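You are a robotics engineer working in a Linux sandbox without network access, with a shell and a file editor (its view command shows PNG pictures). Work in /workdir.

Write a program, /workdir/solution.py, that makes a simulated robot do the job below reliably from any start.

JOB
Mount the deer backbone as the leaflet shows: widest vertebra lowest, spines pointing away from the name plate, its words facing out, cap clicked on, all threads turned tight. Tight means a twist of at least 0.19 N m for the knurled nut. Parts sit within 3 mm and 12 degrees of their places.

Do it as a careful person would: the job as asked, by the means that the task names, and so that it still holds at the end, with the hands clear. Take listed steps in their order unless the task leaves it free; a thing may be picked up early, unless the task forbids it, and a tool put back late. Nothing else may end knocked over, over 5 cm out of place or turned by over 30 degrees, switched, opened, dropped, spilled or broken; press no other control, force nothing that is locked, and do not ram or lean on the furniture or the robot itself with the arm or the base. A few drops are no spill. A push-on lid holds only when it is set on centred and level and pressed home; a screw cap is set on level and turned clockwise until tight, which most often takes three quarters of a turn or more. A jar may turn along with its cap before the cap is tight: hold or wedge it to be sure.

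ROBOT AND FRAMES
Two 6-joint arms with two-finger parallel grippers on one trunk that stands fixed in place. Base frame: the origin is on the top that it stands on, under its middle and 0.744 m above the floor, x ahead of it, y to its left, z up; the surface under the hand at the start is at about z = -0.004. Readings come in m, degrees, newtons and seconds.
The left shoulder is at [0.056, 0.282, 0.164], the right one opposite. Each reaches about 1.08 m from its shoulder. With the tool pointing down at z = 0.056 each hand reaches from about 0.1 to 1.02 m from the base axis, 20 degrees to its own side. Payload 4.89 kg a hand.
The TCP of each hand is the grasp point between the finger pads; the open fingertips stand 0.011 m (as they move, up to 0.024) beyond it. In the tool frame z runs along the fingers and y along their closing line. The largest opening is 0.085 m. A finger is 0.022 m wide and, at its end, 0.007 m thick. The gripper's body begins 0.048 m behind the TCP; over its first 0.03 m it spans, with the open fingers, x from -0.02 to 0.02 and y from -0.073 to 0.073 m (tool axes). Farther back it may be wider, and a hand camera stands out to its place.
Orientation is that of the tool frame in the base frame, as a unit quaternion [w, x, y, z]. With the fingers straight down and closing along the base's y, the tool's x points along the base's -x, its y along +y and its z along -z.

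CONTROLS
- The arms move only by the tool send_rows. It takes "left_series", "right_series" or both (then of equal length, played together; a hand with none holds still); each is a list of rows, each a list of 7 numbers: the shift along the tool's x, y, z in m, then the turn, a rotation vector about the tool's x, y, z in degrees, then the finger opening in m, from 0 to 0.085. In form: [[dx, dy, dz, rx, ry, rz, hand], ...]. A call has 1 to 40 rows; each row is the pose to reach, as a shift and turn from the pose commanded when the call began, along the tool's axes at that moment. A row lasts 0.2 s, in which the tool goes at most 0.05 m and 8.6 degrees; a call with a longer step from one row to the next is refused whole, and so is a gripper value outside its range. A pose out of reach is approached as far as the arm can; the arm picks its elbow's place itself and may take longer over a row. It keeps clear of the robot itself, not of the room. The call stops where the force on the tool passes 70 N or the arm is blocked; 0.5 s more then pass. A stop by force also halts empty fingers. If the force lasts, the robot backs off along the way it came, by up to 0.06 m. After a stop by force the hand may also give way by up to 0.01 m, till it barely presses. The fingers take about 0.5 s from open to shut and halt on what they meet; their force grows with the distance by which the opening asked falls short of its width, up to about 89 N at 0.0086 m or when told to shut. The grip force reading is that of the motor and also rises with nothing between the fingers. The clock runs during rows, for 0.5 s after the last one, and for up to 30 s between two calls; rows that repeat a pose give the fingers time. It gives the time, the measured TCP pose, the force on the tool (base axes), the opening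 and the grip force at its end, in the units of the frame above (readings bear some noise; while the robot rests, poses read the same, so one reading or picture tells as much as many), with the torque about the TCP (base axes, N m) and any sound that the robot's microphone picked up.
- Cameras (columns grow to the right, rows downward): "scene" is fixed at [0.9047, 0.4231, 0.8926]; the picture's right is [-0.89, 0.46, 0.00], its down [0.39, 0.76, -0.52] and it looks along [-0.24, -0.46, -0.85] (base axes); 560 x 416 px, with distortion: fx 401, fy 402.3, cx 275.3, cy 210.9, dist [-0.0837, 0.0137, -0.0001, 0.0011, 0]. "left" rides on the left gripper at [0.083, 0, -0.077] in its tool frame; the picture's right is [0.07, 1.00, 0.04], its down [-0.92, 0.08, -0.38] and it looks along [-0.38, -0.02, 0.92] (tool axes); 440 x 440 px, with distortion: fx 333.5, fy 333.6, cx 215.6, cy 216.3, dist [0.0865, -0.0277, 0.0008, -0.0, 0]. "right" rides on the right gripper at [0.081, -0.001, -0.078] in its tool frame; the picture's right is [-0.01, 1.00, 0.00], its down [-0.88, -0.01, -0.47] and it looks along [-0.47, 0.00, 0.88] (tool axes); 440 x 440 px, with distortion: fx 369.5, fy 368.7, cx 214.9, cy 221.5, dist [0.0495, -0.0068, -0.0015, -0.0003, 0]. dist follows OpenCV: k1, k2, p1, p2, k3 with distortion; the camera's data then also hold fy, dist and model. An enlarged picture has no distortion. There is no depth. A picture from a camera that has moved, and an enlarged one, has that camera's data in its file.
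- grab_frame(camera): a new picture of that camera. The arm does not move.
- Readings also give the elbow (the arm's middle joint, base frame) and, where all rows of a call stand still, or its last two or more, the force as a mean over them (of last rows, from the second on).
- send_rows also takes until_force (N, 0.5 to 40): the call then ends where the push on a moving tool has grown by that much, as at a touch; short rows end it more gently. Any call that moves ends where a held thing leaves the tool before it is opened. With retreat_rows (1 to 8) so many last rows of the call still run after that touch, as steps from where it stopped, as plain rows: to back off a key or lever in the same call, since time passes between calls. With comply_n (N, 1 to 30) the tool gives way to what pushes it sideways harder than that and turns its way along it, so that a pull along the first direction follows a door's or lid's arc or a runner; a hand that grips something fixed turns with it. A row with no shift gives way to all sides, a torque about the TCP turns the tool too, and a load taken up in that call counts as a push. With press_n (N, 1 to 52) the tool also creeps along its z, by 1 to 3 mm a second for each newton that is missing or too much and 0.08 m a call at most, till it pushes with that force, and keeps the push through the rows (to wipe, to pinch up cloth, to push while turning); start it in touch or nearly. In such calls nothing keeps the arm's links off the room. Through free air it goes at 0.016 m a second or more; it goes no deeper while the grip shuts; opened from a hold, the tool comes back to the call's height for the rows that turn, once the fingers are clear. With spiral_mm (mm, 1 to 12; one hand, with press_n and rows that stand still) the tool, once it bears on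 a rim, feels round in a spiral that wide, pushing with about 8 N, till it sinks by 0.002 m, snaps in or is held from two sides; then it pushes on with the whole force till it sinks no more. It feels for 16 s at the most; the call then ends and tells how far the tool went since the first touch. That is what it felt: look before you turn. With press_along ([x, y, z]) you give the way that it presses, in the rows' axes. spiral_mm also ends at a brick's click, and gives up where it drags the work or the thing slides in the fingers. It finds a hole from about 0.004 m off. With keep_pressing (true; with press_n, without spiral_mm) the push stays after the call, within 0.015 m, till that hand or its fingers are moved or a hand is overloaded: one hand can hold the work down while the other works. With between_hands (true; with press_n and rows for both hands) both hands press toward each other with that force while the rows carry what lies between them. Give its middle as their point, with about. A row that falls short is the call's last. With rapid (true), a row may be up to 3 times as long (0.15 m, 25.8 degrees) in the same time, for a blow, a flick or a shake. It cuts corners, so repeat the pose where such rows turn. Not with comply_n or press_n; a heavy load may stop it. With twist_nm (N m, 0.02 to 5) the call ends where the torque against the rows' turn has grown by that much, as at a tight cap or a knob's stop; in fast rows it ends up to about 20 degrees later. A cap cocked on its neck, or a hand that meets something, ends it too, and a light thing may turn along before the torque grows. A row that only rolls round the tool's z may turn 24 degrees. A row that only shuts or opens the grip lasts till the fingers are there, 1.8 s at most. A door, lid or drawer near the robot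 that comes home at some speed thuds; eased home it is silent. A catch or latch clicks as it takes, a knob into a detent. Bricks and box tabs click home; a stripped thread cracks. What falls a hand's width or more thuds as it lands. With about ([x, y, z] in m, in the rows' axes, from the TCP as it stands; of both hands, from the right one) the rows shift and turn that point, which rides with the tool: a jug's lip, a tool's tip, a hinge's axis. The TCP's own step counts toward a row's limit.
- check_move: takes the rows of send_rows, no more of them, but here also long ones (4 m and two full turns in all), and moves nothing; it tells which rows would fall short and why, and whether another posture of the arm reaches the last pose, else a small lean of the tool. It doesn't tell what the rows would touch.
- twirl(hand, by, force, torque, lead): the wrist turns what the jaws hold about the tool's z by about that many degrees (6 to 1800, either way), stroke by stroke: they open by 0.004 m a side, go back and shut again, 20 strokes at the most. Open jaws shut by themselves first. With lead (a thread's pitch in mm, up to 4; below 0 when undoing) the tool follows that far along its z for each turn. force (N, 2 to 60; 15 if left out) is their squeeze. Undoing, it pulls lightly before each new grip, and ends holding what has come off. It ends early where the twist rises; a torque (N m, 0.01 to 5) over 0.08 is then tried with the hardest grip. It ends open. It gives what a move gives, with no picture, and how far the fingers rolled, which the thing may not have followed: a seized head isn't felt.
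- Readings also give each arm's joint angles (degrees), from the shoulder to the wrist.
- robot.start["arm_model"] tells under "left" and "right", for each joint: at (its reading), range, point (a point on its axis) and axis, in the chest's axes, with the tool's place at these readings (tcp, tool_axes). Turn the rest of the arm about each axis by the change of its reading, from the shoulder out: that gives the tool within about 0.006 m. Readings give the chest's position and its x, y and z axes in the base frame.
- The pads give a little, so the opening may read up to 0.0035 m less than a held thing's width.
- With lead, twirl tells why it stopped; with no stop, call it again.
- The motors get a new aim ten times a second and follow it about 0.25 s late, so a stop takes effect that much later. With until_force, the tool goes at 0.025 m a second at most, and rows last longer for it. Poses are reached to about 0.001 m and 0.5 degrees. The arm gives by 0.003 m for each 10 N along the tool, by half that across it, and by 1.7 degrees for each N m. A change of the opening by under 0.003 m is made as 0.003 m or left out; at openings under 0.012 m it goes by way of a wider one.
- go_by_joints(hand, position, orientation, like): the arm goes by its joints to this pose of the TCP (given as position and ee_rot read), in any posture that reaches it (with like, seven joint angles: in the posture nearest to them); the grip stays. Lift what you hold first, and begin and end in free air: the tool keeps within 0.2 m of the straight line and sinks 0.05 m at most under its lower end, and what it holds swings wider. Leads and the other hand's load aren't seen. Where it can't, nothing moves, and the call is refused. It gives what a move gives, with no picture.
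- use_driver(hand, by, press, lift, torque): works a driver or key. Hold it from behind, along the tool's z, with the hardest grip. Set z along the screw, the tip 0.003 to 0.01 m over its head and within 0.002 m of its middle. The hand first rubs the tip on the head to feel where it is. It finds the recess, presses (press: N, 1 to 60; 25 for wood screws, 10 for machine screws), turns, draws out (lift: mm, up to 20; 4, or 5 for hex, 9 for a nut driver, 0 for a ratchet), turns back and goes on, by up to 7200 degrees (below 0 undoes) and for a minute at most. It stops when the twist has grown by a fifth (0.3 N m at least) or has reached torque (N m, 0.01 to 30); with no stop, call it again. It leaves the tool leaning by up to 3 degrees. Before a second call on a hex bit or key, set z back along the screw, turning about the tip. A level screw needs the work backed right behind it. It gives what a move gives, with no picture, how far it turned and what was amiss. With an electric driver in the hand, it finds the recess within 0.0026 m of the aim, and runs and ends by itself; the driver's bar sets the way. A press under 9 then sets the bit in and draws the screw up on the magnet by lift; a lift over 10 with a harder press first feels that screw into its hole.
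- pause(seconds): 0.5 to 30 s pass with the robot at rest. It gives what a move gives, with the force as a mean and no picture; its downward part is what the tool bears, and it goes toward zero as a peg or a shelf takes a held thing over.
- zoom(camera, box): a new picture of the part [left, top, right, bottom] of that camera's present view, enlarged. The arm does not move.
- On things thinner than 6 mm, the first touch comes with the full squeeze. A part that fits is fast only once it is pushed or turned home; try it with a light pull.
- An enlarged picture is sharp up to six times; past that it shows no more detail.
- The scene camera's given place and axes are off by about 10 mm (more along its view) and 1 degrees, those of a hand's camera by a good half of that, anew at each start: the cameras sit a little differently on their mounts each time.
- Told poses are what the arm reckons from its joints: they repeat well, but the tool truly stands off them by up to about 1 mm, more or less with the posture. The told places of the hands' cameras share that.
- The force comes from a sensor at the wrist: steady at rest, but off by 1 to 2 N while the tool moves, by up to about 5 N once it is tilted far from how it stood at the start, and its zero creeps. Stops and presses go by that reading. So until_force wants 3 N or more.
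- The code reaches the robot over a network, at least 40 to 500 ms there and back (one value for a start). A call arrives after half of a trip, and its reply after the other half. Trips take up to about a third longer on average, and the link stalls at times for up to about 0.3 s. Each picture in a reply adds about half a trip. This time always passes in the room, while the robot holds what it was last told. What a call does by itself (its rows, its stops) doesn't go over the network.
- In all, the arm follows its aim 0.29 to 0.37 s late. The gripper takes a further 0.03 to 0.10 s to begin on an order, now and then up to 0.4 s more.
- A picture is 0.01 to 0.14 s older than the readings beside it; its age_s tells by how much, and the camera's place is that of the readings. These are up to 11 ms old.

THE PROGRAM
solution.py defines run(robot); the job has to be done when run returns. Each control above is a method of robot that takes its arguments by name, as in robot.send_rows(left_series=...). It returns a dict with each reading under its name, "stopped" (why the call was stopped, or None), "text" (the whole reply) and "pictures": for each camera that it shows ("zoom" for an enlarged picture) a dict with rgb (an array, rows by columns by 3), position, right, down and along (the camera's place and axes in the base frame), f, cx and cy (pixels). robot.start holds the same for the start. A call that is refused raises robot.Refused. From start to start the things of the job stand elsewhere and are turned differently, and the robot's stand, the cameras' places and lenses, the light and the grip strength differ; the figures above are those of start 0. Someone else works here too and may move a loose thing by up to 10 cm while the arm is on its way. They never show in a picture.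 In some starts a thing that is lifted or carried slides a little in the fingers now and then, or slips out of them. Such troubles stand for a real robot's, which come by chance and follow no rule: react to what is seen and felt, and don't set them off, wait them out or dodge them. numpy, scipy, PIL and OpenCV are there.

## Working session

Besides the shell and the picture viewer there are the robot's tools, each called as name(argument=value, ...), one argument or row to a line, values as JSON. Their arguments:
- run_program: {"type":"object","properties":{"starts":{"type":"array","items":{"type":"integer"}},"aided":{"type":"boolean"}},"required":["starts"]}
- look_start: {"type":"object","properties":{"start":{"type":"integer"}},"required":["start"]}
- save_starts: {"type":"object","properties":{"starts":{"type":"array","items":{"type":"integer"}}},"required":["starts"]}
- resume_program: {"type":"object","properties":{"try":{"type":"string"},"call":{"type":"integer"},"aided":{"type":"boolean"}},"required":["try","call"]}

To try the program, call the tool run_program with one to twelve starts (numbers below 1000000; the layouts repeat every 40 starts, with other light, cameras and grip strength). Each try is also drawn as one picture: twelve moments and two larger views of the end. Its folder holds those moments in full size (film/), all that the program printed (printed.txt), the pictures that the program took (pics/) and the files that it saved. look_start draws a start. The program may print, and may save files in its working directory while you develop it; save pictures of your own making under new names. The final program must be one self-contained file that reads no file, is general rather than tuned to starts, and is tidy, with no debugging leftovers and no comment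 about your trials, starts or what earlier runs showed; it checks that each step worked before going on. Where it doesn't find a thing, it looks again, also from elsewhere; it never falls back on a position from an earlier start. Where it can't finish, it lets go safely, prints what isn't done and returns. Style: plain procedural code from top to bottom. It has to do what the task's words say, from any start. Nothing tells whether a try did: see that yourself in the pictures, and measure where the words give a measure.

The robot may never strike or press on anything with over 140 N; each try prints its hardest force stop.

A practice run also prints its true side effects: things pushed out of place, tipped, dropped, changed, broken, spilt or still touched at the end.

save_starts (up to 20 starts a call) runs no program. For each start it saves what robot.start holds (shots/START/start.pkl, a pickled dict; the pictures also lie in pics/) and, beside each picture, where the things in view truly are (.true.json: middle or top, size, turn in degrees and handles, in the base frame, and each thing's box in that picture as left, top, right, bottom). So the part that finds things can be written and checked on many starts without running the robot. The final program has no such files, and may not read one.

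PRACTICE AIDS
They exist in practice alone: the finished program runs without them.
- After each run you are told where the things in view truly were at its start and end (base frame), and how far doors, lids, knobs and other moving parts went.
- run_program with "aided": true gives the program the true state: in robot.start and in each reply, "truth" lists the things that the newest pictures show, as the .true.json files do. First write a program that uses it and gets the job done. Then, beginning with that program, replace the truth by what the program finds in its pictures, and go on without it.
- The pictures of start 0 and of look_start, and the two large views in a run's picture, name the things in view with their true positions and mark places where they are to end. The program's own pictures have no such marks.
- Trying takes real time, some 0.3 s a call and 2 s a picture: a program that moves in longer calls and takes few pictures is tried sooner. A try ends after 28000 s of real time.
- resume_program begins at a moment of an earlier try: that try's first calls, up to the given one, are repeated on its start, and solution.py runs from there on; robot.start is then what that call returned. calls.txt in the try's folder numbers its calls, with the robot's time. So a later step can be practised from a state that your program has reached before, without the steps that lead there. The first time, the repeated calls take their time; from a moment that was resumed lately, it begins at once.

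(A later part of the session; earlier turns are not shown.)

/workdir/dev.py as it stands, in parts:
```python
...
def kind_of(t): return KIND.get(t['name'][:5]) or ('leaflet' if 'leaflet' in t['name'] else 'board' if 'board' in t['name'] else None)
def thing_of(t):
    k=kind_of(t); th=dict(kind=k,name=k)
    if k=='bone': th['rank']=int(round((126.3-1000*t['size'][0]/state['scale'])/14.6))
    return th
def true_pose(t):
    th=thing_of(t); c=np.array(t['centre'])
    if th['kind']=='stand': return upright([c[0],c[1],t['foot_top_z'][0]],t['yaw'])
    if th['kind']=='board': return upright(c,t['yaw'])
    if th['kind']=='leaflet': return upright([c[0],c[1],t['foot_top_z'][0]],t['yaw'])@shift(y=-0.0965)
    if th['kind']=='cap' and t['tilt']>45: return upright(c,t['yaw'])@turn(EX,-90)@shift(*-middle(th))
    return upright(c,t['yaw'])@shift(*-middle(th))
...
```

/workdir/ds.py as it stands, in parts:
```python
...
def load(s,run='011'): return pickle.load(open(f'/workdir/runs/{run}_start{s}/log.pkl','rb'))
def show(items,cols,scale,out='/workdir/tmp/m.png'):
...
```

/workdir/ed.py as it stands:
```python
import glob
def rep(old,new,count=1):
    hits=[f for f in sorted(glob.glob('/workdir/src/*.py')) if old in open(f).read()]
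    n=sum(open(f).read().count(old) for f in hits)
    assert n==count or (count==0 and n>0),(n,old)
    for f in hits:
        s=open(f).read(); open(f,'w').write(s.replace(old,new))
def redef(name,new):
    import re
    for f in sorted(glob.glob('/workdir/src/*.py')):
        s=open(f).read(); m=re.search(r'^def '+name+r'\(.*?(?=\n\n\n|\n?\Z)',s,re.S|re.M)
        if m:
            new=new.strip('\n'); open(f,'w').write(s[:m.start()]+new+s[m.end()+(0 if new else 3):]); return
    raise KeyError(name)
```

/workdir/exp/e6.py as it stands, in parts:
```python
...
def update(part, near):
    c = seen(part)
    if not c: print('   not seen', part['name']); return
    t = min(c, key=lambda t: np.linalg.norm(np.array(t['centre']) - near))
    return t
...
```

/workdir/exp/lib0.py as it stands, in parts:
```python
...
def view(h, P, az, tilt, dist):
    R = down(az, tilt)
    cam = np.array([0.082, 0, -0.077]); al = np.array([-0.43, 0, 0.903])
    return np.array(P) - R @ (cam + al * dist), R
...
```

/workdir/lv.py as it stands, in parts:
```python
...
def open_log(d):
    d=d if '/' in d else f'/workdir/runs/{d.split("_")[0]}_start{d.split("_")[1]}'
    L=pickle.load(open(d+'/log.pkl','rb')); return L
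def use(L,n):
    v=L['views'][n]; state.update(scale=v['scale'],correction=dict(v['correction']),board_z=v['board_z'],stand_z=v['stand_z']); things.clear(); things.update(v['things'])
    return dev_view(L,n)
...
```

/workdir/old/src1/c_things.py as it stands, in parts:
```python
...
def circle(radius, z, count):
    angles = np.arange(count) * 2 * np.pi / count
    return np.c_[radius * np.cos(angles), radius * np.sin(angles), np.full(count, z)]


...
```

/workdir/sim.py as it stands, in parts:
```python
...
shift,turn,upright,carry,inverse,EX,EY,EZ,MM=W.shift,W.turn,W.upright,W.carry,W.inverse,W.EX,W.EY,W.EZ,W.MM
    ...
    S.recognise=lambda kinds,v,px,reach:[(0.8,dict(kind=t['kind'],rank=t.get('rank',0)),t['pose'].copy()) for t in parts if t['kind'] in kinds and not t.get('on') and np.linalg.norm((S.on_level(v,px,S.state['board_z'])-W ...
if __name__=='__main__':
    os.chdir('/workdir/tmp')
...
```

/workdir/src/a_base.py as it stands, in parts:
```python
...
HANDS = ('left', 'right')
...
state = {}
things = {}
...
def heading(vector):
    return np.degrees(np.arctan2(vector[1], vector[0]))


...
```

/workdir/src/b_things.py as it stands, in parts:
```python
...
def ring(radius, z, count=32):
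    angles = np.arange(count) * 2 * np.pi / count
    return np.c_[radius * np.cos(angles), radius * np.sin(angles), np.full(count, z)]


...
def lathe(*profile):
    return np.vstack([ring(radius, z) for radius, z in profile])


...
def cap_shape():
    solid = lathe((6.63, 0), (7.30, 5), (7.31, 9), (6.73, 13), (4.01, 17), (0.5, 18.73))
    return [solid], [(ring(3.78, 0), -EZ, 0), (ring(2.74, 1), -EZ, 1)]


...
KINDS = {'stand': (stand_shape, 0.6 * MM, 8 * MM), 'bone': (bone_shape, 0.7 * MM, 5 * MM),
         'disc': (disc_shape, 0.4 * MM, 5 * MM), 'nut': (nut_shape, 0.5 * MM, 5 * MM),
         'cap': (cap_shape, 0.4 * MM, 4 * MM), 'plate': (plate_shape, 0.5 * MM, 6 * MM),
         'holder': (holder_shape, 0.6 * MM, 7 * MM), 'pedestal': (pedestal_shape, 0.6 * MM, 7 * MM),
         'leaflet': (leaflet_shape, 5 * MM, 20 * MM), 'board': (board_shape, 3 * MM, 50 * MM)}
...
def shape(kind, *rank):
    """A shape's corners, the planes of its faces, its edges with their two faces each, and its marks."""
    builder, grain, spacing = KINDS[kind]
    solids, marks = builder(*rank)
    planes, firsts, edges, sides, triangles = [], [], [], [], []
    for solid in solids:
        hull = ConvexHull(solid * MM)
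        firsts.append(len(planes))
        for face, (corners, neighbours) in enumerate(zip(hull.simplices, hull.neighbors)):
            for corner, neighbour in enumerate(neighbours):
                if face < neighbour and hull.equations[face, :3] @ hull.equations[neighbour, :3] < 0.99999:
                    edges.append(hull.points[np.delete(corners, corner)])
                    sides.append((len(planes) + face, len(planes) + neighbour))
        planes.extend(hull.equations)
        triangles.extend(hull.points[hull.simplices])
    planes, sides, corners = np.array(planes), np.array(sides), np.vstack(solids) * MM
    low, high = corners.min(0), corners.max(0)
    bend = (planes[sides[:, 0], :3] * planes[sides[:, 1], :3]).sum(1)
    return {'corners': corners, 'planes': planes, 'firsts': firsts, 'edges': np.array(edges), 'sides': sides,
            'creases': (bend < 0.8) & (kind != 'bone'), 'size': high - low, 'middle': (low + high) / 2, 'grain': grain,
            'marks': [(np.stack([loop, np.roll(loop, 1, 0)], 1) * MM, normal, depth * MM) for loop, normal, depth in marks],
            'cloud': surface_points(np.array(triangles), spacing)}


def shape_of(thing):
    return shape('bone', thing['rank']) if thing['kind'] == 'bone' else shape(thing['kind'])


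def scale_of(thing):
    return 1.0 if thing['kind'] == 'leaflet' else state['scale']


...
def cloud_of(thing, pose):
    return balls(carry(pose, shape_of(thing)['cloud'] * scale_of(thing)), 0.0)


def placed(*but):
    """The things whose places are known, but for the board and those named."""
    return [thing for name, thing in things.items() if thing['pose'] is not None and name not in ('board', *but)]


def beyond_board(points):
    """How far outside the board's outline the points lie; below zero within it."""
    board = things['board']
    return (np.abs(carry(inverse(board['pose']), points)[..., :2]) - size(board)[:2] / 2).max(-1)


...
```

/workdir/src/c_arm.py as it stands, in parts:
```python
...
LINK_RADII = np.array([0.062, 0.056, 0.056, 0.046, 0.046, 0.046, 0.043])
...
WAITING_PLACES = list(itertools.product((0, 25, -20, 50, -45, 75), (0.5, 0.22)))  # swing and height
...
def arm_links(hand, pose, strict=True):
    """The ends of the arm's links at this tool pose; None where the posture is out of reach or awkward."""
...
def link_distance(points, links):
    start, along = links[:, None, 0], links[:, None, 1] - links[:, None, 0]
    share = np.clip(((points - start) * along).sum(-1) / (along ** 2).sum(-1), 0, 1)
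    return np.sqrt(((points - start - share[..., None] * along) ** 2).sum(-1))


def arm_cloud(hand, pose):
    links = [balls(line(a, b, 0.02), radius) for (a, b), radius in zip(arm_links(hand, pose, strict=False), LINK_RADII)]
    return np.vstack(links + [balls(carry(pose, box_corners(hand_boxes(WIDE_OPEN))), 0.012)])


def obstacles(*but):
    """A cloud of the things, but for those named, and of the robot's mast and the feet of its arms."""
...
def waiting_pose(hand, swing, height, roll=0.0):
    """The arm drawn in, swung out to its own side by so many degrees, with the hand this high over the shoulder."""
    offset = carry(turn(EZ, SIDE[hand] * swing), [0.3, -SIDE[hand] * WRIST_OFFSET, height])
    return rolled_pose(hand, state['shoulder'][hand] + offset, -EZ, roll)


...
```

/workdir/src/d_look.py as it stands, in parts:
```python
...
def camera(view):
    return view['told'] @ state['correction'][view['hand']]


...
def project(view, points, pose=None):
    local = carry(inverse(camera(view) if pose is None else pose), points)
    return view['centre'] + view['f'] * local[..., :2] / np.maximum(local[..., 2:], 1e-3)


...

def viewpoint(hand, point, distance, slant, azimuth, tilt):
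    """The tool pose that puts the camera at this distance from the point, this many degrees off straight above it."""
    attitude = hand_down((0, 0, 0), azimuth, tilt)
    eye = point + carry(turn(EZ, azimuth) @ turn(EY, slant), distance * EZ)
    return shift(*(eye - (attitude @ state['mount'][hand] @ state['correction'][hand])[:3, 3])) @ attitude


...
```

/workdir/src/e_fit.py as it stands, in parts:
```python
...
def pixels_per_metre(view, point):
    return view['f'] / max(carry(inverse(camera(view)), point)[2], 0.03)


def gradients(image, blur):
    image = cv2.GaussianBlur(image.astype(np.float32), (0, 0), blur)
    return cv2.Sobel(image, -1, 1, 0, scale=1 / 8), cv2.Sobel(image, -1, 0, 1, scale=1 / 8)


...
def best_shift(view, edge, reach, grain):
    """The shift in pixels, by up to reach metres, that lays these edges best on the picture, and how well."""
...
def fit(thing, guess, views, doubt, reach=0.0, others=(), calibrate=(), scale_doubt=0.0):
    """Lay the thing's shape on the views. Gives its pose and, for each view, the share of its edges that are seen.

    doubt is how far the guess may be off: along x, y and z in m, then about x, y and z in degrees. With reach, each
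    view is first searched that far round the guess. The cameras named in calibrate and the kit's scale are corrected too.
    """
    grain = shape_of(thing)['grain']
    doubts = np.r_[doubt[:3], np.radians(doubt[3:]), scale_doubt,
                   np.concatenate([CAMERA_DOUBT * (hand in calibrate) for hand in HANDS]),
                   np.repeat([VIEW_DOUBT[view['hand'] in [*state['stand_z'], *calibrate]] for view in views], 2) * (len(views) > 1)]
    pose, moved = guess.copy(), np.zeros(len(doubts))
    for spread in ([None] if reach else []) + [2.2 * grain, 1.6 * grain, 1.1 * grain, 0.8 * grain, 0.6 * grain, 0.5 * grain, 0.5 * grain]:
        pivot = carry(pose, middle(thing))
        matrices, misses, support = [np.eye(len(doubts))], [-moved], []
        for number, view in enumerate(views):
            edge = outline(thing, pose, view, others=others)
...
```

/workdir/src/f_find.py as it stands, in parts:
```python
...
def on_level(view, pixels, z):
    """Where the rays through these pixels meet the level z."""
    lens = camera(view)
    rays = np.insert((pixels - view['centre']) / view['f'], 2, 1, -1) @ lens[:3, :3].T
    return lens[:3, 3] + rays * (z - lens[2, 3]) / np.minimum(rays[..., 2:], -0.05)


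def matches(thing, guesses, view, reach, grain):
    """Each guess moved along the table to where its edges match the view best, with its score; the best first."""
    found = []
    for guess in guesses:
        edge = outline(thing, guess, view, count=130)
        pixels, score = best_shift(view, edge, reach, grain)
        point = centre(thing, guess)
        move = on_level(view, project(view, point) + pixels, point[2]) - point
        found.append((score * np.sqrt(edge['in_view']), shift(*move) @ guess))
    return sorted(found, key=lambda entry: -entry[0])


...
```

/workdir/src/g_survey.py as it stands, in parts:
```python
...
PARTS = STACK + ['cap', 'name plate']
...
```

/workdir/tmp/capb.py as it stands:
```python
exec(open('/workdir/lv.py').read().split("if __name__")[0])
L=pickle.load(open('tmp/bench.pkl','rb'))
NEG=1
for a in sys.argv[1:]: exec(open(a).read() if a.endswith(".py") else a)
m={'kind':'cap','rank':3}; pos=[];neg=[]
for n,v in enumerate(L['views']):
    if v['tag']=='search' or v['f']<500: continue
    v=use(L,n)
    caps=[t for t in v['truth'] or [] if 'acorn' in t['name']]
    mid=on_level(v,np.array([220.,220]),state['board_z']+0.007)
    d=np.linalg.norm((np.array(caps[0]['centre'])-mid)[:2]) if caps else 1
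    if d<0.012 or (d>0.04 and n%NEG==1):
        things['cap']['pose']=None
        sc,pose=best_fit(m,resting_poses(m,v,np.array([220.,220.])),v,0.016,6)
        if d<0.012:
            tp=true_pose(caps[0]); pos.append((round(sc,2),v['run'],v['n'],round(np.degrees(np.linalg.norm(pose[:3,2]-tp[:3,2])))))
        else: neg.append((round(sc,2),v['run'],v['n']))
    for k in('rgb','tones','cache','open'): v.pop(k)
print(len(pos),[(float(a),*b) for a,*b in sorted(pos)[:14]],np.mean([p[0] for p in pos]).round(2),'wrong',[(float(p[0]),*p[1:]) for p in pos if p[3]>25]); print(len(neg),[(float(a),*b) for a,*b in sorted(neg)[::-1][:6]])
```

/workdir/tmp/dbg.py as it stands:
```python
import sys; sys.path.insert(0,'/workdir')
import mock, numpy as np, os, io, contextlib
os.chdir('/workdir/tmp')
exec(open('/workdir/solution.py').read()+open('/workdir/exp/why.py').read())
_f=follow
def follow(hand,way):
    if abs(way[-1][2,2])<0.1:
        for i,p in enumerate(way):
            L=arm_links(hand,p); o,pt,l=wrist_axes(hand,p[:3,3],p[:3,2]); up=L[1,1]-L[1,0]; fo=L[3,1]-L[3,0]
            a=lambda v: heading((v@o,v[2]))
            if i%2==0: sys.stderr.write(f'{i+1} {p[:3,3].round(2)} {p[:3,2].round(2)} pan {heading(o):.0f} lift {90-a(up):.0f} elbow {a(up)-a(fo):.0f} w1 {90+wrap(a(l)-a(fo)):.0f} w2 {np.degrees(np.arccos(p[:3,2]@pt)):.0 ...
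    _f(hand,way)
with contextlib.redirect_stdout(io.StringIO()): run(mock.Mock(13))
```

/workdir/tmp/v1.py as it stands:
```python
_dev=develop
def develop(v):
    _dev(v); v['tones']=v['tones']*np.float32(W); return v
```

```bash
cd /workdir && export OMP_NUM_THREADS=1 && cat > tmp/v2.py <<'E'
_cs=cap_shape
KINDS['cap']=(lambda:(_cs()[0],[]),)+KINDS['cap'][1:]
E
for w in "1,5,2" "1,4,2"; do echo $w; python tmp/capb.py "W=[$w];NEG=4" tmp/v1.py tmp/v2.py | sed "s/'//g"; done; python lv.py 017_48 108 215 82 p
```

```text
1,5,2
37 [(0.55, 016_2, 25, 20), (0.55, 017_41, 96, 1), (0.63, 017_48, 108, 0), (0.65, 016_2, 54, 24), (0.66, 017_49, 28, 18), (0.68, 017_41, 33, 4), (0.72, 017_48, 215, 4), (0.73, 016_3, 26, 3), (0.73, 017_50, 91, 3), (0.74, 017_48, 82, 1), (0.75, 017_41, 77, 1), (0.76, 016_7, 185, 2), (0.76, 017_41, 58, 1), (0.76, 017_48, 34, 2)] 0.77 wrong []
379 [(0.7, 017_41, 55), (0.49, 017_55, 47), (0.49, 016_0, 299), (0.49, 016_0, 187), (0.48, 016_3, 164), (0.48, 016_0, 523)]
1,4,2
37 [(0.49, 016_2, 25, 20), (0.52, 017_41, 96, 27), (0.61, 017_41, 33, 4), (0.63, 016_2, 54, 24), (0.64, 017_48, 108, 0), (0.66, 017_49, 28, 18), (0.71, 017_41, 77, 1), (0.71, 017_48, 215, 4), (0.73, 016_3, 26, 3), (0.73, 017_50, 91, 1), (0.75, 016_7, 185, 1), (0.76, 017_41, 58, 1), (0.76, 017_48, 34, 2), (0.76, 017_48, 82, 0)] 0.76 wrong [(0.52, 017_41, 96, 27)]
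379 [(0.6, 017_41, 55), (0.49, 016_0, 187), (0.48, 017_55, 47), (0.48, 016_0, 523), (0.48, 016_0, 299), (0.47, 016_3, 164)]
```

View /workdir/tmp/m.png

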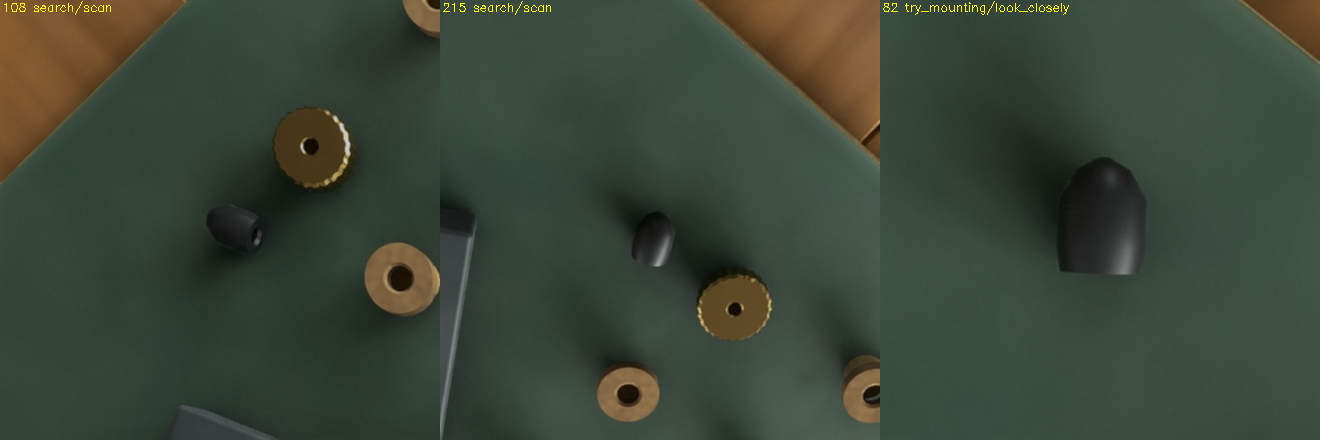

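```bash
cd /workdir && export OMP_NUM_THREADS=1 && python - <<'E'
from ed import *
rep('''    solid = lathe((6.63, 0), (7.30, 5), (7.31, 9), (6.73, 13), (4.01, 17), (0.5, 18.73))
    return [solid], [(ring(3.78, 0), -EZ, 0), (ring(2.74, 1), -EZ, 1)]''','''    return [lathe((6.63, 0), (7.30, 5), (7.31, 9), (6.73, 13), (4.01, 17), (0.5, 18.73))], []''')
rep('''def viewpoint(hand''','''def vivid(view):
    """The view with its colours stressed still more: the black cap may be just as dark as the green board."""
    if 'vivid' not in view['cache']:
        view['cache']['vivid'] = dict(view, tones=view['tones'] * np.float32([1, 5, 2]), cache={})
    return view['cache']['vivid']


def viewpoint(hand''')
rep('''    grain = shape_of(thing)['grain']
    doubts =''','''    grain, views = shape_of(thing)['grain'], [vivid(view) if thing['kind'] == 'cap' else view for view in views]
    doubts =''')
rep('''        pixels, score = best_shift(view, edge, reach, grain)
''','''        pixels, score = best_shift(vivid(view) if thing['kind'] == 'cap' else view, edge, reach, grain)
''')
redef('spots','''
def unexplained(view, but):
    """The mask of what the view shows besides the robot and the known things, but for those named."""
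    mask, back = view['open'].astype(np.uint8), inverse(camera(view))
    for *point, radius in np.vstack([obstacles(*things)] + [arm_cloud(hand, tool(hand))[:-88] for hand in HANDS]):
        if carry(back, point)[2] > radius:
            pixel, reach = project(view, point).astype(int), int(radius * pixels_per_metre(view, point))
            cv2.circle(mask, pixel, reach, 0, cv2.FILLED)
    for thing in placed(*but):
        for solid in shape_of(thing)['solids']:
            corners = project(view, carry(thing['pose'], solid * scale_of(thing)))
            cv2.fillConvexPoly(mask, cv2.convexHull(np.clip(corners, -9999, 9999).astype(np.int32)), 0)
    return ndimage.minimum_filter(mask, 9, mode='constant') > 0


def spots(view, mask):
    """Pixels at which the view shows something small on or near the board, the most striking first."""
    blur = 6 * MM * pixels_per_metre(view, on_level(view, view['centre'], state['board_z']))
    dx, dy = gradients(vivid(view)['tones'], 1.0)
    weights = mask / np.sqrt((dx * dx + dy * dy).sum(2) + 25)
    xx, xy, yy = (cv2.GaussianBlur((a * b).sum(2) * weights, (0, 0), blur) for a, b in ((dx, dx), (dx, dy), (dy, dy)))
    corners = (xx + yy) / 2 - np.hypot((xx - yy) / 2, xy)
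    peaks = mask & (corners == ndimage.maximum_filter(corners, int(4 * blur))) & (corners > 2.5 * np.median(corners[mask]))
    pixels = np.argwhere(peaks)[:, ::-1]
    beyond = np.maximum(beyond_board(on_level(view, pixels, state['board_z'])) + 0.01, 0)
    order = np.argsort(-corners[peaks] / (1 + beyond / 0.03))
    return pixels[order][beyond[order] < 0.14]
''')
rep('''    return {'corners': corners, 'planes': planes,''','''    return {'solids': [solid * MM for solid in solids], 'planes': planes,''')
E
grep -n "'corners'" src/*.py mock.py sim.py; cat > tmp/spb.py <<'E'
exec(open('/workdir/lv.py').read().split("if __name__")[0])
import collections
for a in sys.argv[1:]: exec(open(a).read() if a.endswith(".py") else a)
L=pickle.load(open('tmp/bench.pkl','rb')); R=collections.defaultdict(list); out=[]
for n,v in enumerate(L['views']):
    if v['tag']!='search' or not v['fixed']: continue
    v=use(L,n); state.update(v['fixed'])
    def tool(h): return v['tool'] if h==v['hand'] else waiting_pose(h,75,0.5)
    T=[t for t in v['truth'] if kind_of(t) in('cap','nut','disc','plate','bone')]
    for k in [k for k,t in things.items() if k in PARTS and not t['mounted']]: del things[k]
    for i,t in enumerate(T): things[f'x{i}']=dict(thing_of(t),rank=thing_of(t).get('rank',0),name=f'x{i}',pose=true_pose(t),mounted=False)
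    for i,t in enumerate(T):
        c=np.array(t['centre']); p=project(v,c)
        if c[2]>0.04 or np.abs(p-220).max()>195 or not v['open'][int(p[1]),int(p[0])]: continue
        S=spots(v,unexplained(v,[f'x{i}']+(['holder'] if kind_of(t)=='plate' else [k for k in things if 'ped' in k] if kind_of(t)=='disc' else [])))
        d=np.linalg.norm(on_level(v,S,c[2])-c,axis=1) if len(S) else np.array([1])
        hit=np.flatnonzero(d<{'bone':.035,'plate':.035}.get(kind_of(t),.016))
        r=int(hit[0]) if len(hit) else 99; R[kind_of(t)].append(r)
        if r>4:
            im=v['rgb'].copy(); im[~unexplained(v,[f'x{i}'])]//=2
            for k,q in enumerate(S[:12]): cv2.circle(im,tuple(map(int,q)),3,(255,0,255),-1); cv2.putText(im,str(k),(int(q[0])+4,int(q[1])),0,0.5,(255,255,0),1)
            cv2.circle(im,tuple(map(int,p)),16,(0,255,255),1); out.append((f"{v['run']} {v['n']} {kind_of(t)} {r}",im))
    for k in('rgb','tones','cache','open'): v.pop(k)
for k,r in R.items(): print(k,sorted(collections.Counter(r).items()))
show(out[::max(1,len(out)//12)][:12],4,0.8)
E
time python tmp/spb.py
```

```text
sim.py:64:                p=carry(inverse(T)@t['pose'],np.vstack([W.shape_of(t)['cloud'],W.shape_of(t)['corners']])*W.scale_of(t)); m=(abs(p[:,0])<(0.02 if t['kind']=='leaflet' else 0.011))&(p[:,2]<W.fingertip(g))&(p[:,2]>-0.015)&(abs(p[:,1])<g0/2)
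disc [(0, 247), (1, 11)]
plate [(0, 26), (1, 26), (2, 10), (3, 1), (4, 2), (99, 1)]
nut [(0, 34), (1, 10), (2, 2), (3, 3), (4, 2)]
cap [(0, 6), (1, 7), (2, 14), (3, 2), (4, 4)]
bone [(0, 235), (1, 4)]
real	0m19.457s
user	0m18.135s
sys	0m1.316s
```

View /workdir/tmp/m.png

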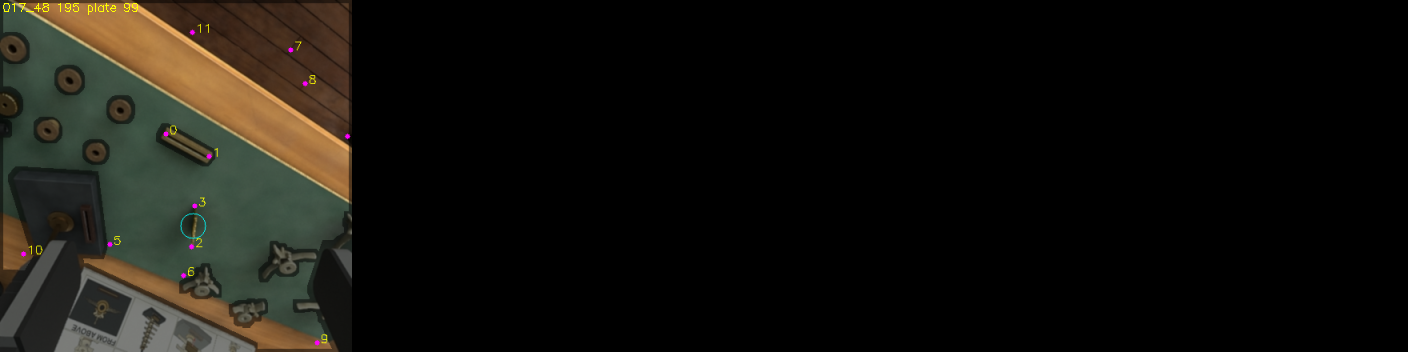

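```bash
cd /workdir && export OMP_NUM_THREADS=1 && sed -i "s/W.shape_of(t)\['corners'\]/*W.shape_of(t)['solids']/" sim.py && grep " \. r " runs/017_start41/log.txt | cut -c1-80; cat > tmp/t2.py <<'E'
exec(open('/workdir/lv.py').read().split("if __name__")[0])
import re
for r in sys.argv[1:]:
    L=open_log(r); use(L,len(L['views'])-1); state.update(L['fixed'])
    T=[t for v in L['views'] for t in v['truth'] or [] if 'leaflet' in t['name']]
    lf=things['leaflet']; print(r,'est',lf['pose'][:3,3].round(4)*1000,round(heading(lf['pose'][:3,0]),1), 'true',[((true_pose(t)[:3,3]*1000).round(),t['yaw']) for t in T[:1]+T[-1:]])
    C=cloud_of(lf,lf['pose']); x=[]
    for sw,h in WAITING_PLACES:
        p=waiting_pose('right',sw,h); d=(link_distance(C[:,:3],arm_links('right',p,False))-LINK_RADII[:,None]).min(1)
        x.append(f"{sw}/{h}:{d.min()*1000:.0f}@{d.argmin()}")
    print('  ',*x)
print([(sw,h,(waiting_pose('right',sw,h)[:3,3]*1000).round().tolist()) for sw,h in WAITING_PLACES[1::2]])
E
python tmp/t2.py 017_41 017_46 017_48 017_52 017_54
```

```text
    8.2 c3       . r 15  <407.5 -245.5 564.1 y-74.8 l179.7> g85.0/85.2 G 0.0 F [
   10.8 c5       . r 4  <359.9 -285.6 663.2 y-81.1 l179.8> g85.0/85.2 G 0.1 F [-
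  397.1 c133     . r 10  <535.6 -329.9 304.5 y-100.1 l177.0> g85.0/85.2 G 0.0 F 
017_41 est [ 256.  -169.2   -4. ] 123.7 true [(array([ 259., -173.,   -9.]), 123.0), (array([ 260., -172.,   -9.]), 123.0)]
   0/0.5:25@1 0/0.22:50@1 25/0.5:-18@1 25/0.22:2@1 -20/0.5:70@1 -20/0.22:89@0 50/0.5:-36@1 50/0.22:-35@1 -45/0.5:118@0 -45/0.22:118@0 75/0.5:-35@1 75/0.22:-44@1
017_46 est [ 227.8 -173.5    1.1] 133.7 true [(array([ 228., -172.,    0.]), 134.0), (array([ 228., -172.,    0.]), 134.0)]
   0/0.5:-4@1 0/0.22:22@1 25/0.5:-39@1 25/0.22:-25@1 -20/0.5:38@1 -20/0.22:63@0 50/0.5:-50@1 50/0.22:-53@1 -45/0.5:96@1 -45/0.22:111@0 75/0.5:-37@1 75/0.22:-52@1
017_48 est [ 312.6 -238.2   -3.3] 116.3 true [(array([ 315., -236.,   -3.]), 116.0), (array([ 315., -236.,   -3.]), 116.0)]
   0/0.5:46@1 0/0.22:69@0 25/0.5:-1@1 25/0.22:20@1 -20/0.5:93@1 -20/0.22:109@0 50/0.5:-31@1 50/0.22:-22@1 -45/0.5:122@0 -45/0.22:122@0 75/0.5:-32@1 75/0.22:-41@1
017_52 est [ 307.5 -229.3   -6.9] 133.4 true [(array([ 312., -227.,   -6.]), 133.0), (array([ 312., -227.,   -6.]), 133.0)]
   0/0.5:15@1 0/0.22:37@1 25/0.5:-20@1 25/0.22:-7@1 -20/0.5:56@1 -20/0.22:77@0 50/0.5:-33@1 50/0.22:-33@1 -45/0.5:115@1 -45/0.22:124@0 75/0.5:-18@1 75/0.22:-34@1
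017_54 est [ 222.8 -169.1   -7.4] 129.6 true [(array([ 222., -167.,   -9.]), 130.0), (array([ 224., -166.,   -9.]), 130.0)]
   0/0.5:-3@1 0/0.22:21@1 25/0.5:-41@1 25/0.22:-24@1 -20/0.5:39@1 -20/0.22:61@0 50/0.5:-55@1 50/0.22:-53@1 -45/0.5:99@1 -45/0.22:102@0 75/0.5:-44@1 75/0.22:-49@1
[(0, 0.22, [360.0, -286.0, 384.0]), (25, 0.22, [389.0, -425.0, 384.0]), (-20, 0.22, [296.0, -191.0, 384.0]), (50, 0.22, [356.0, -564.0, 384.0]), (-45, 0.22, [177.0, -113.0, 384.0]), (75, 0.22, [267.0, -675.0, 384.0])]
```

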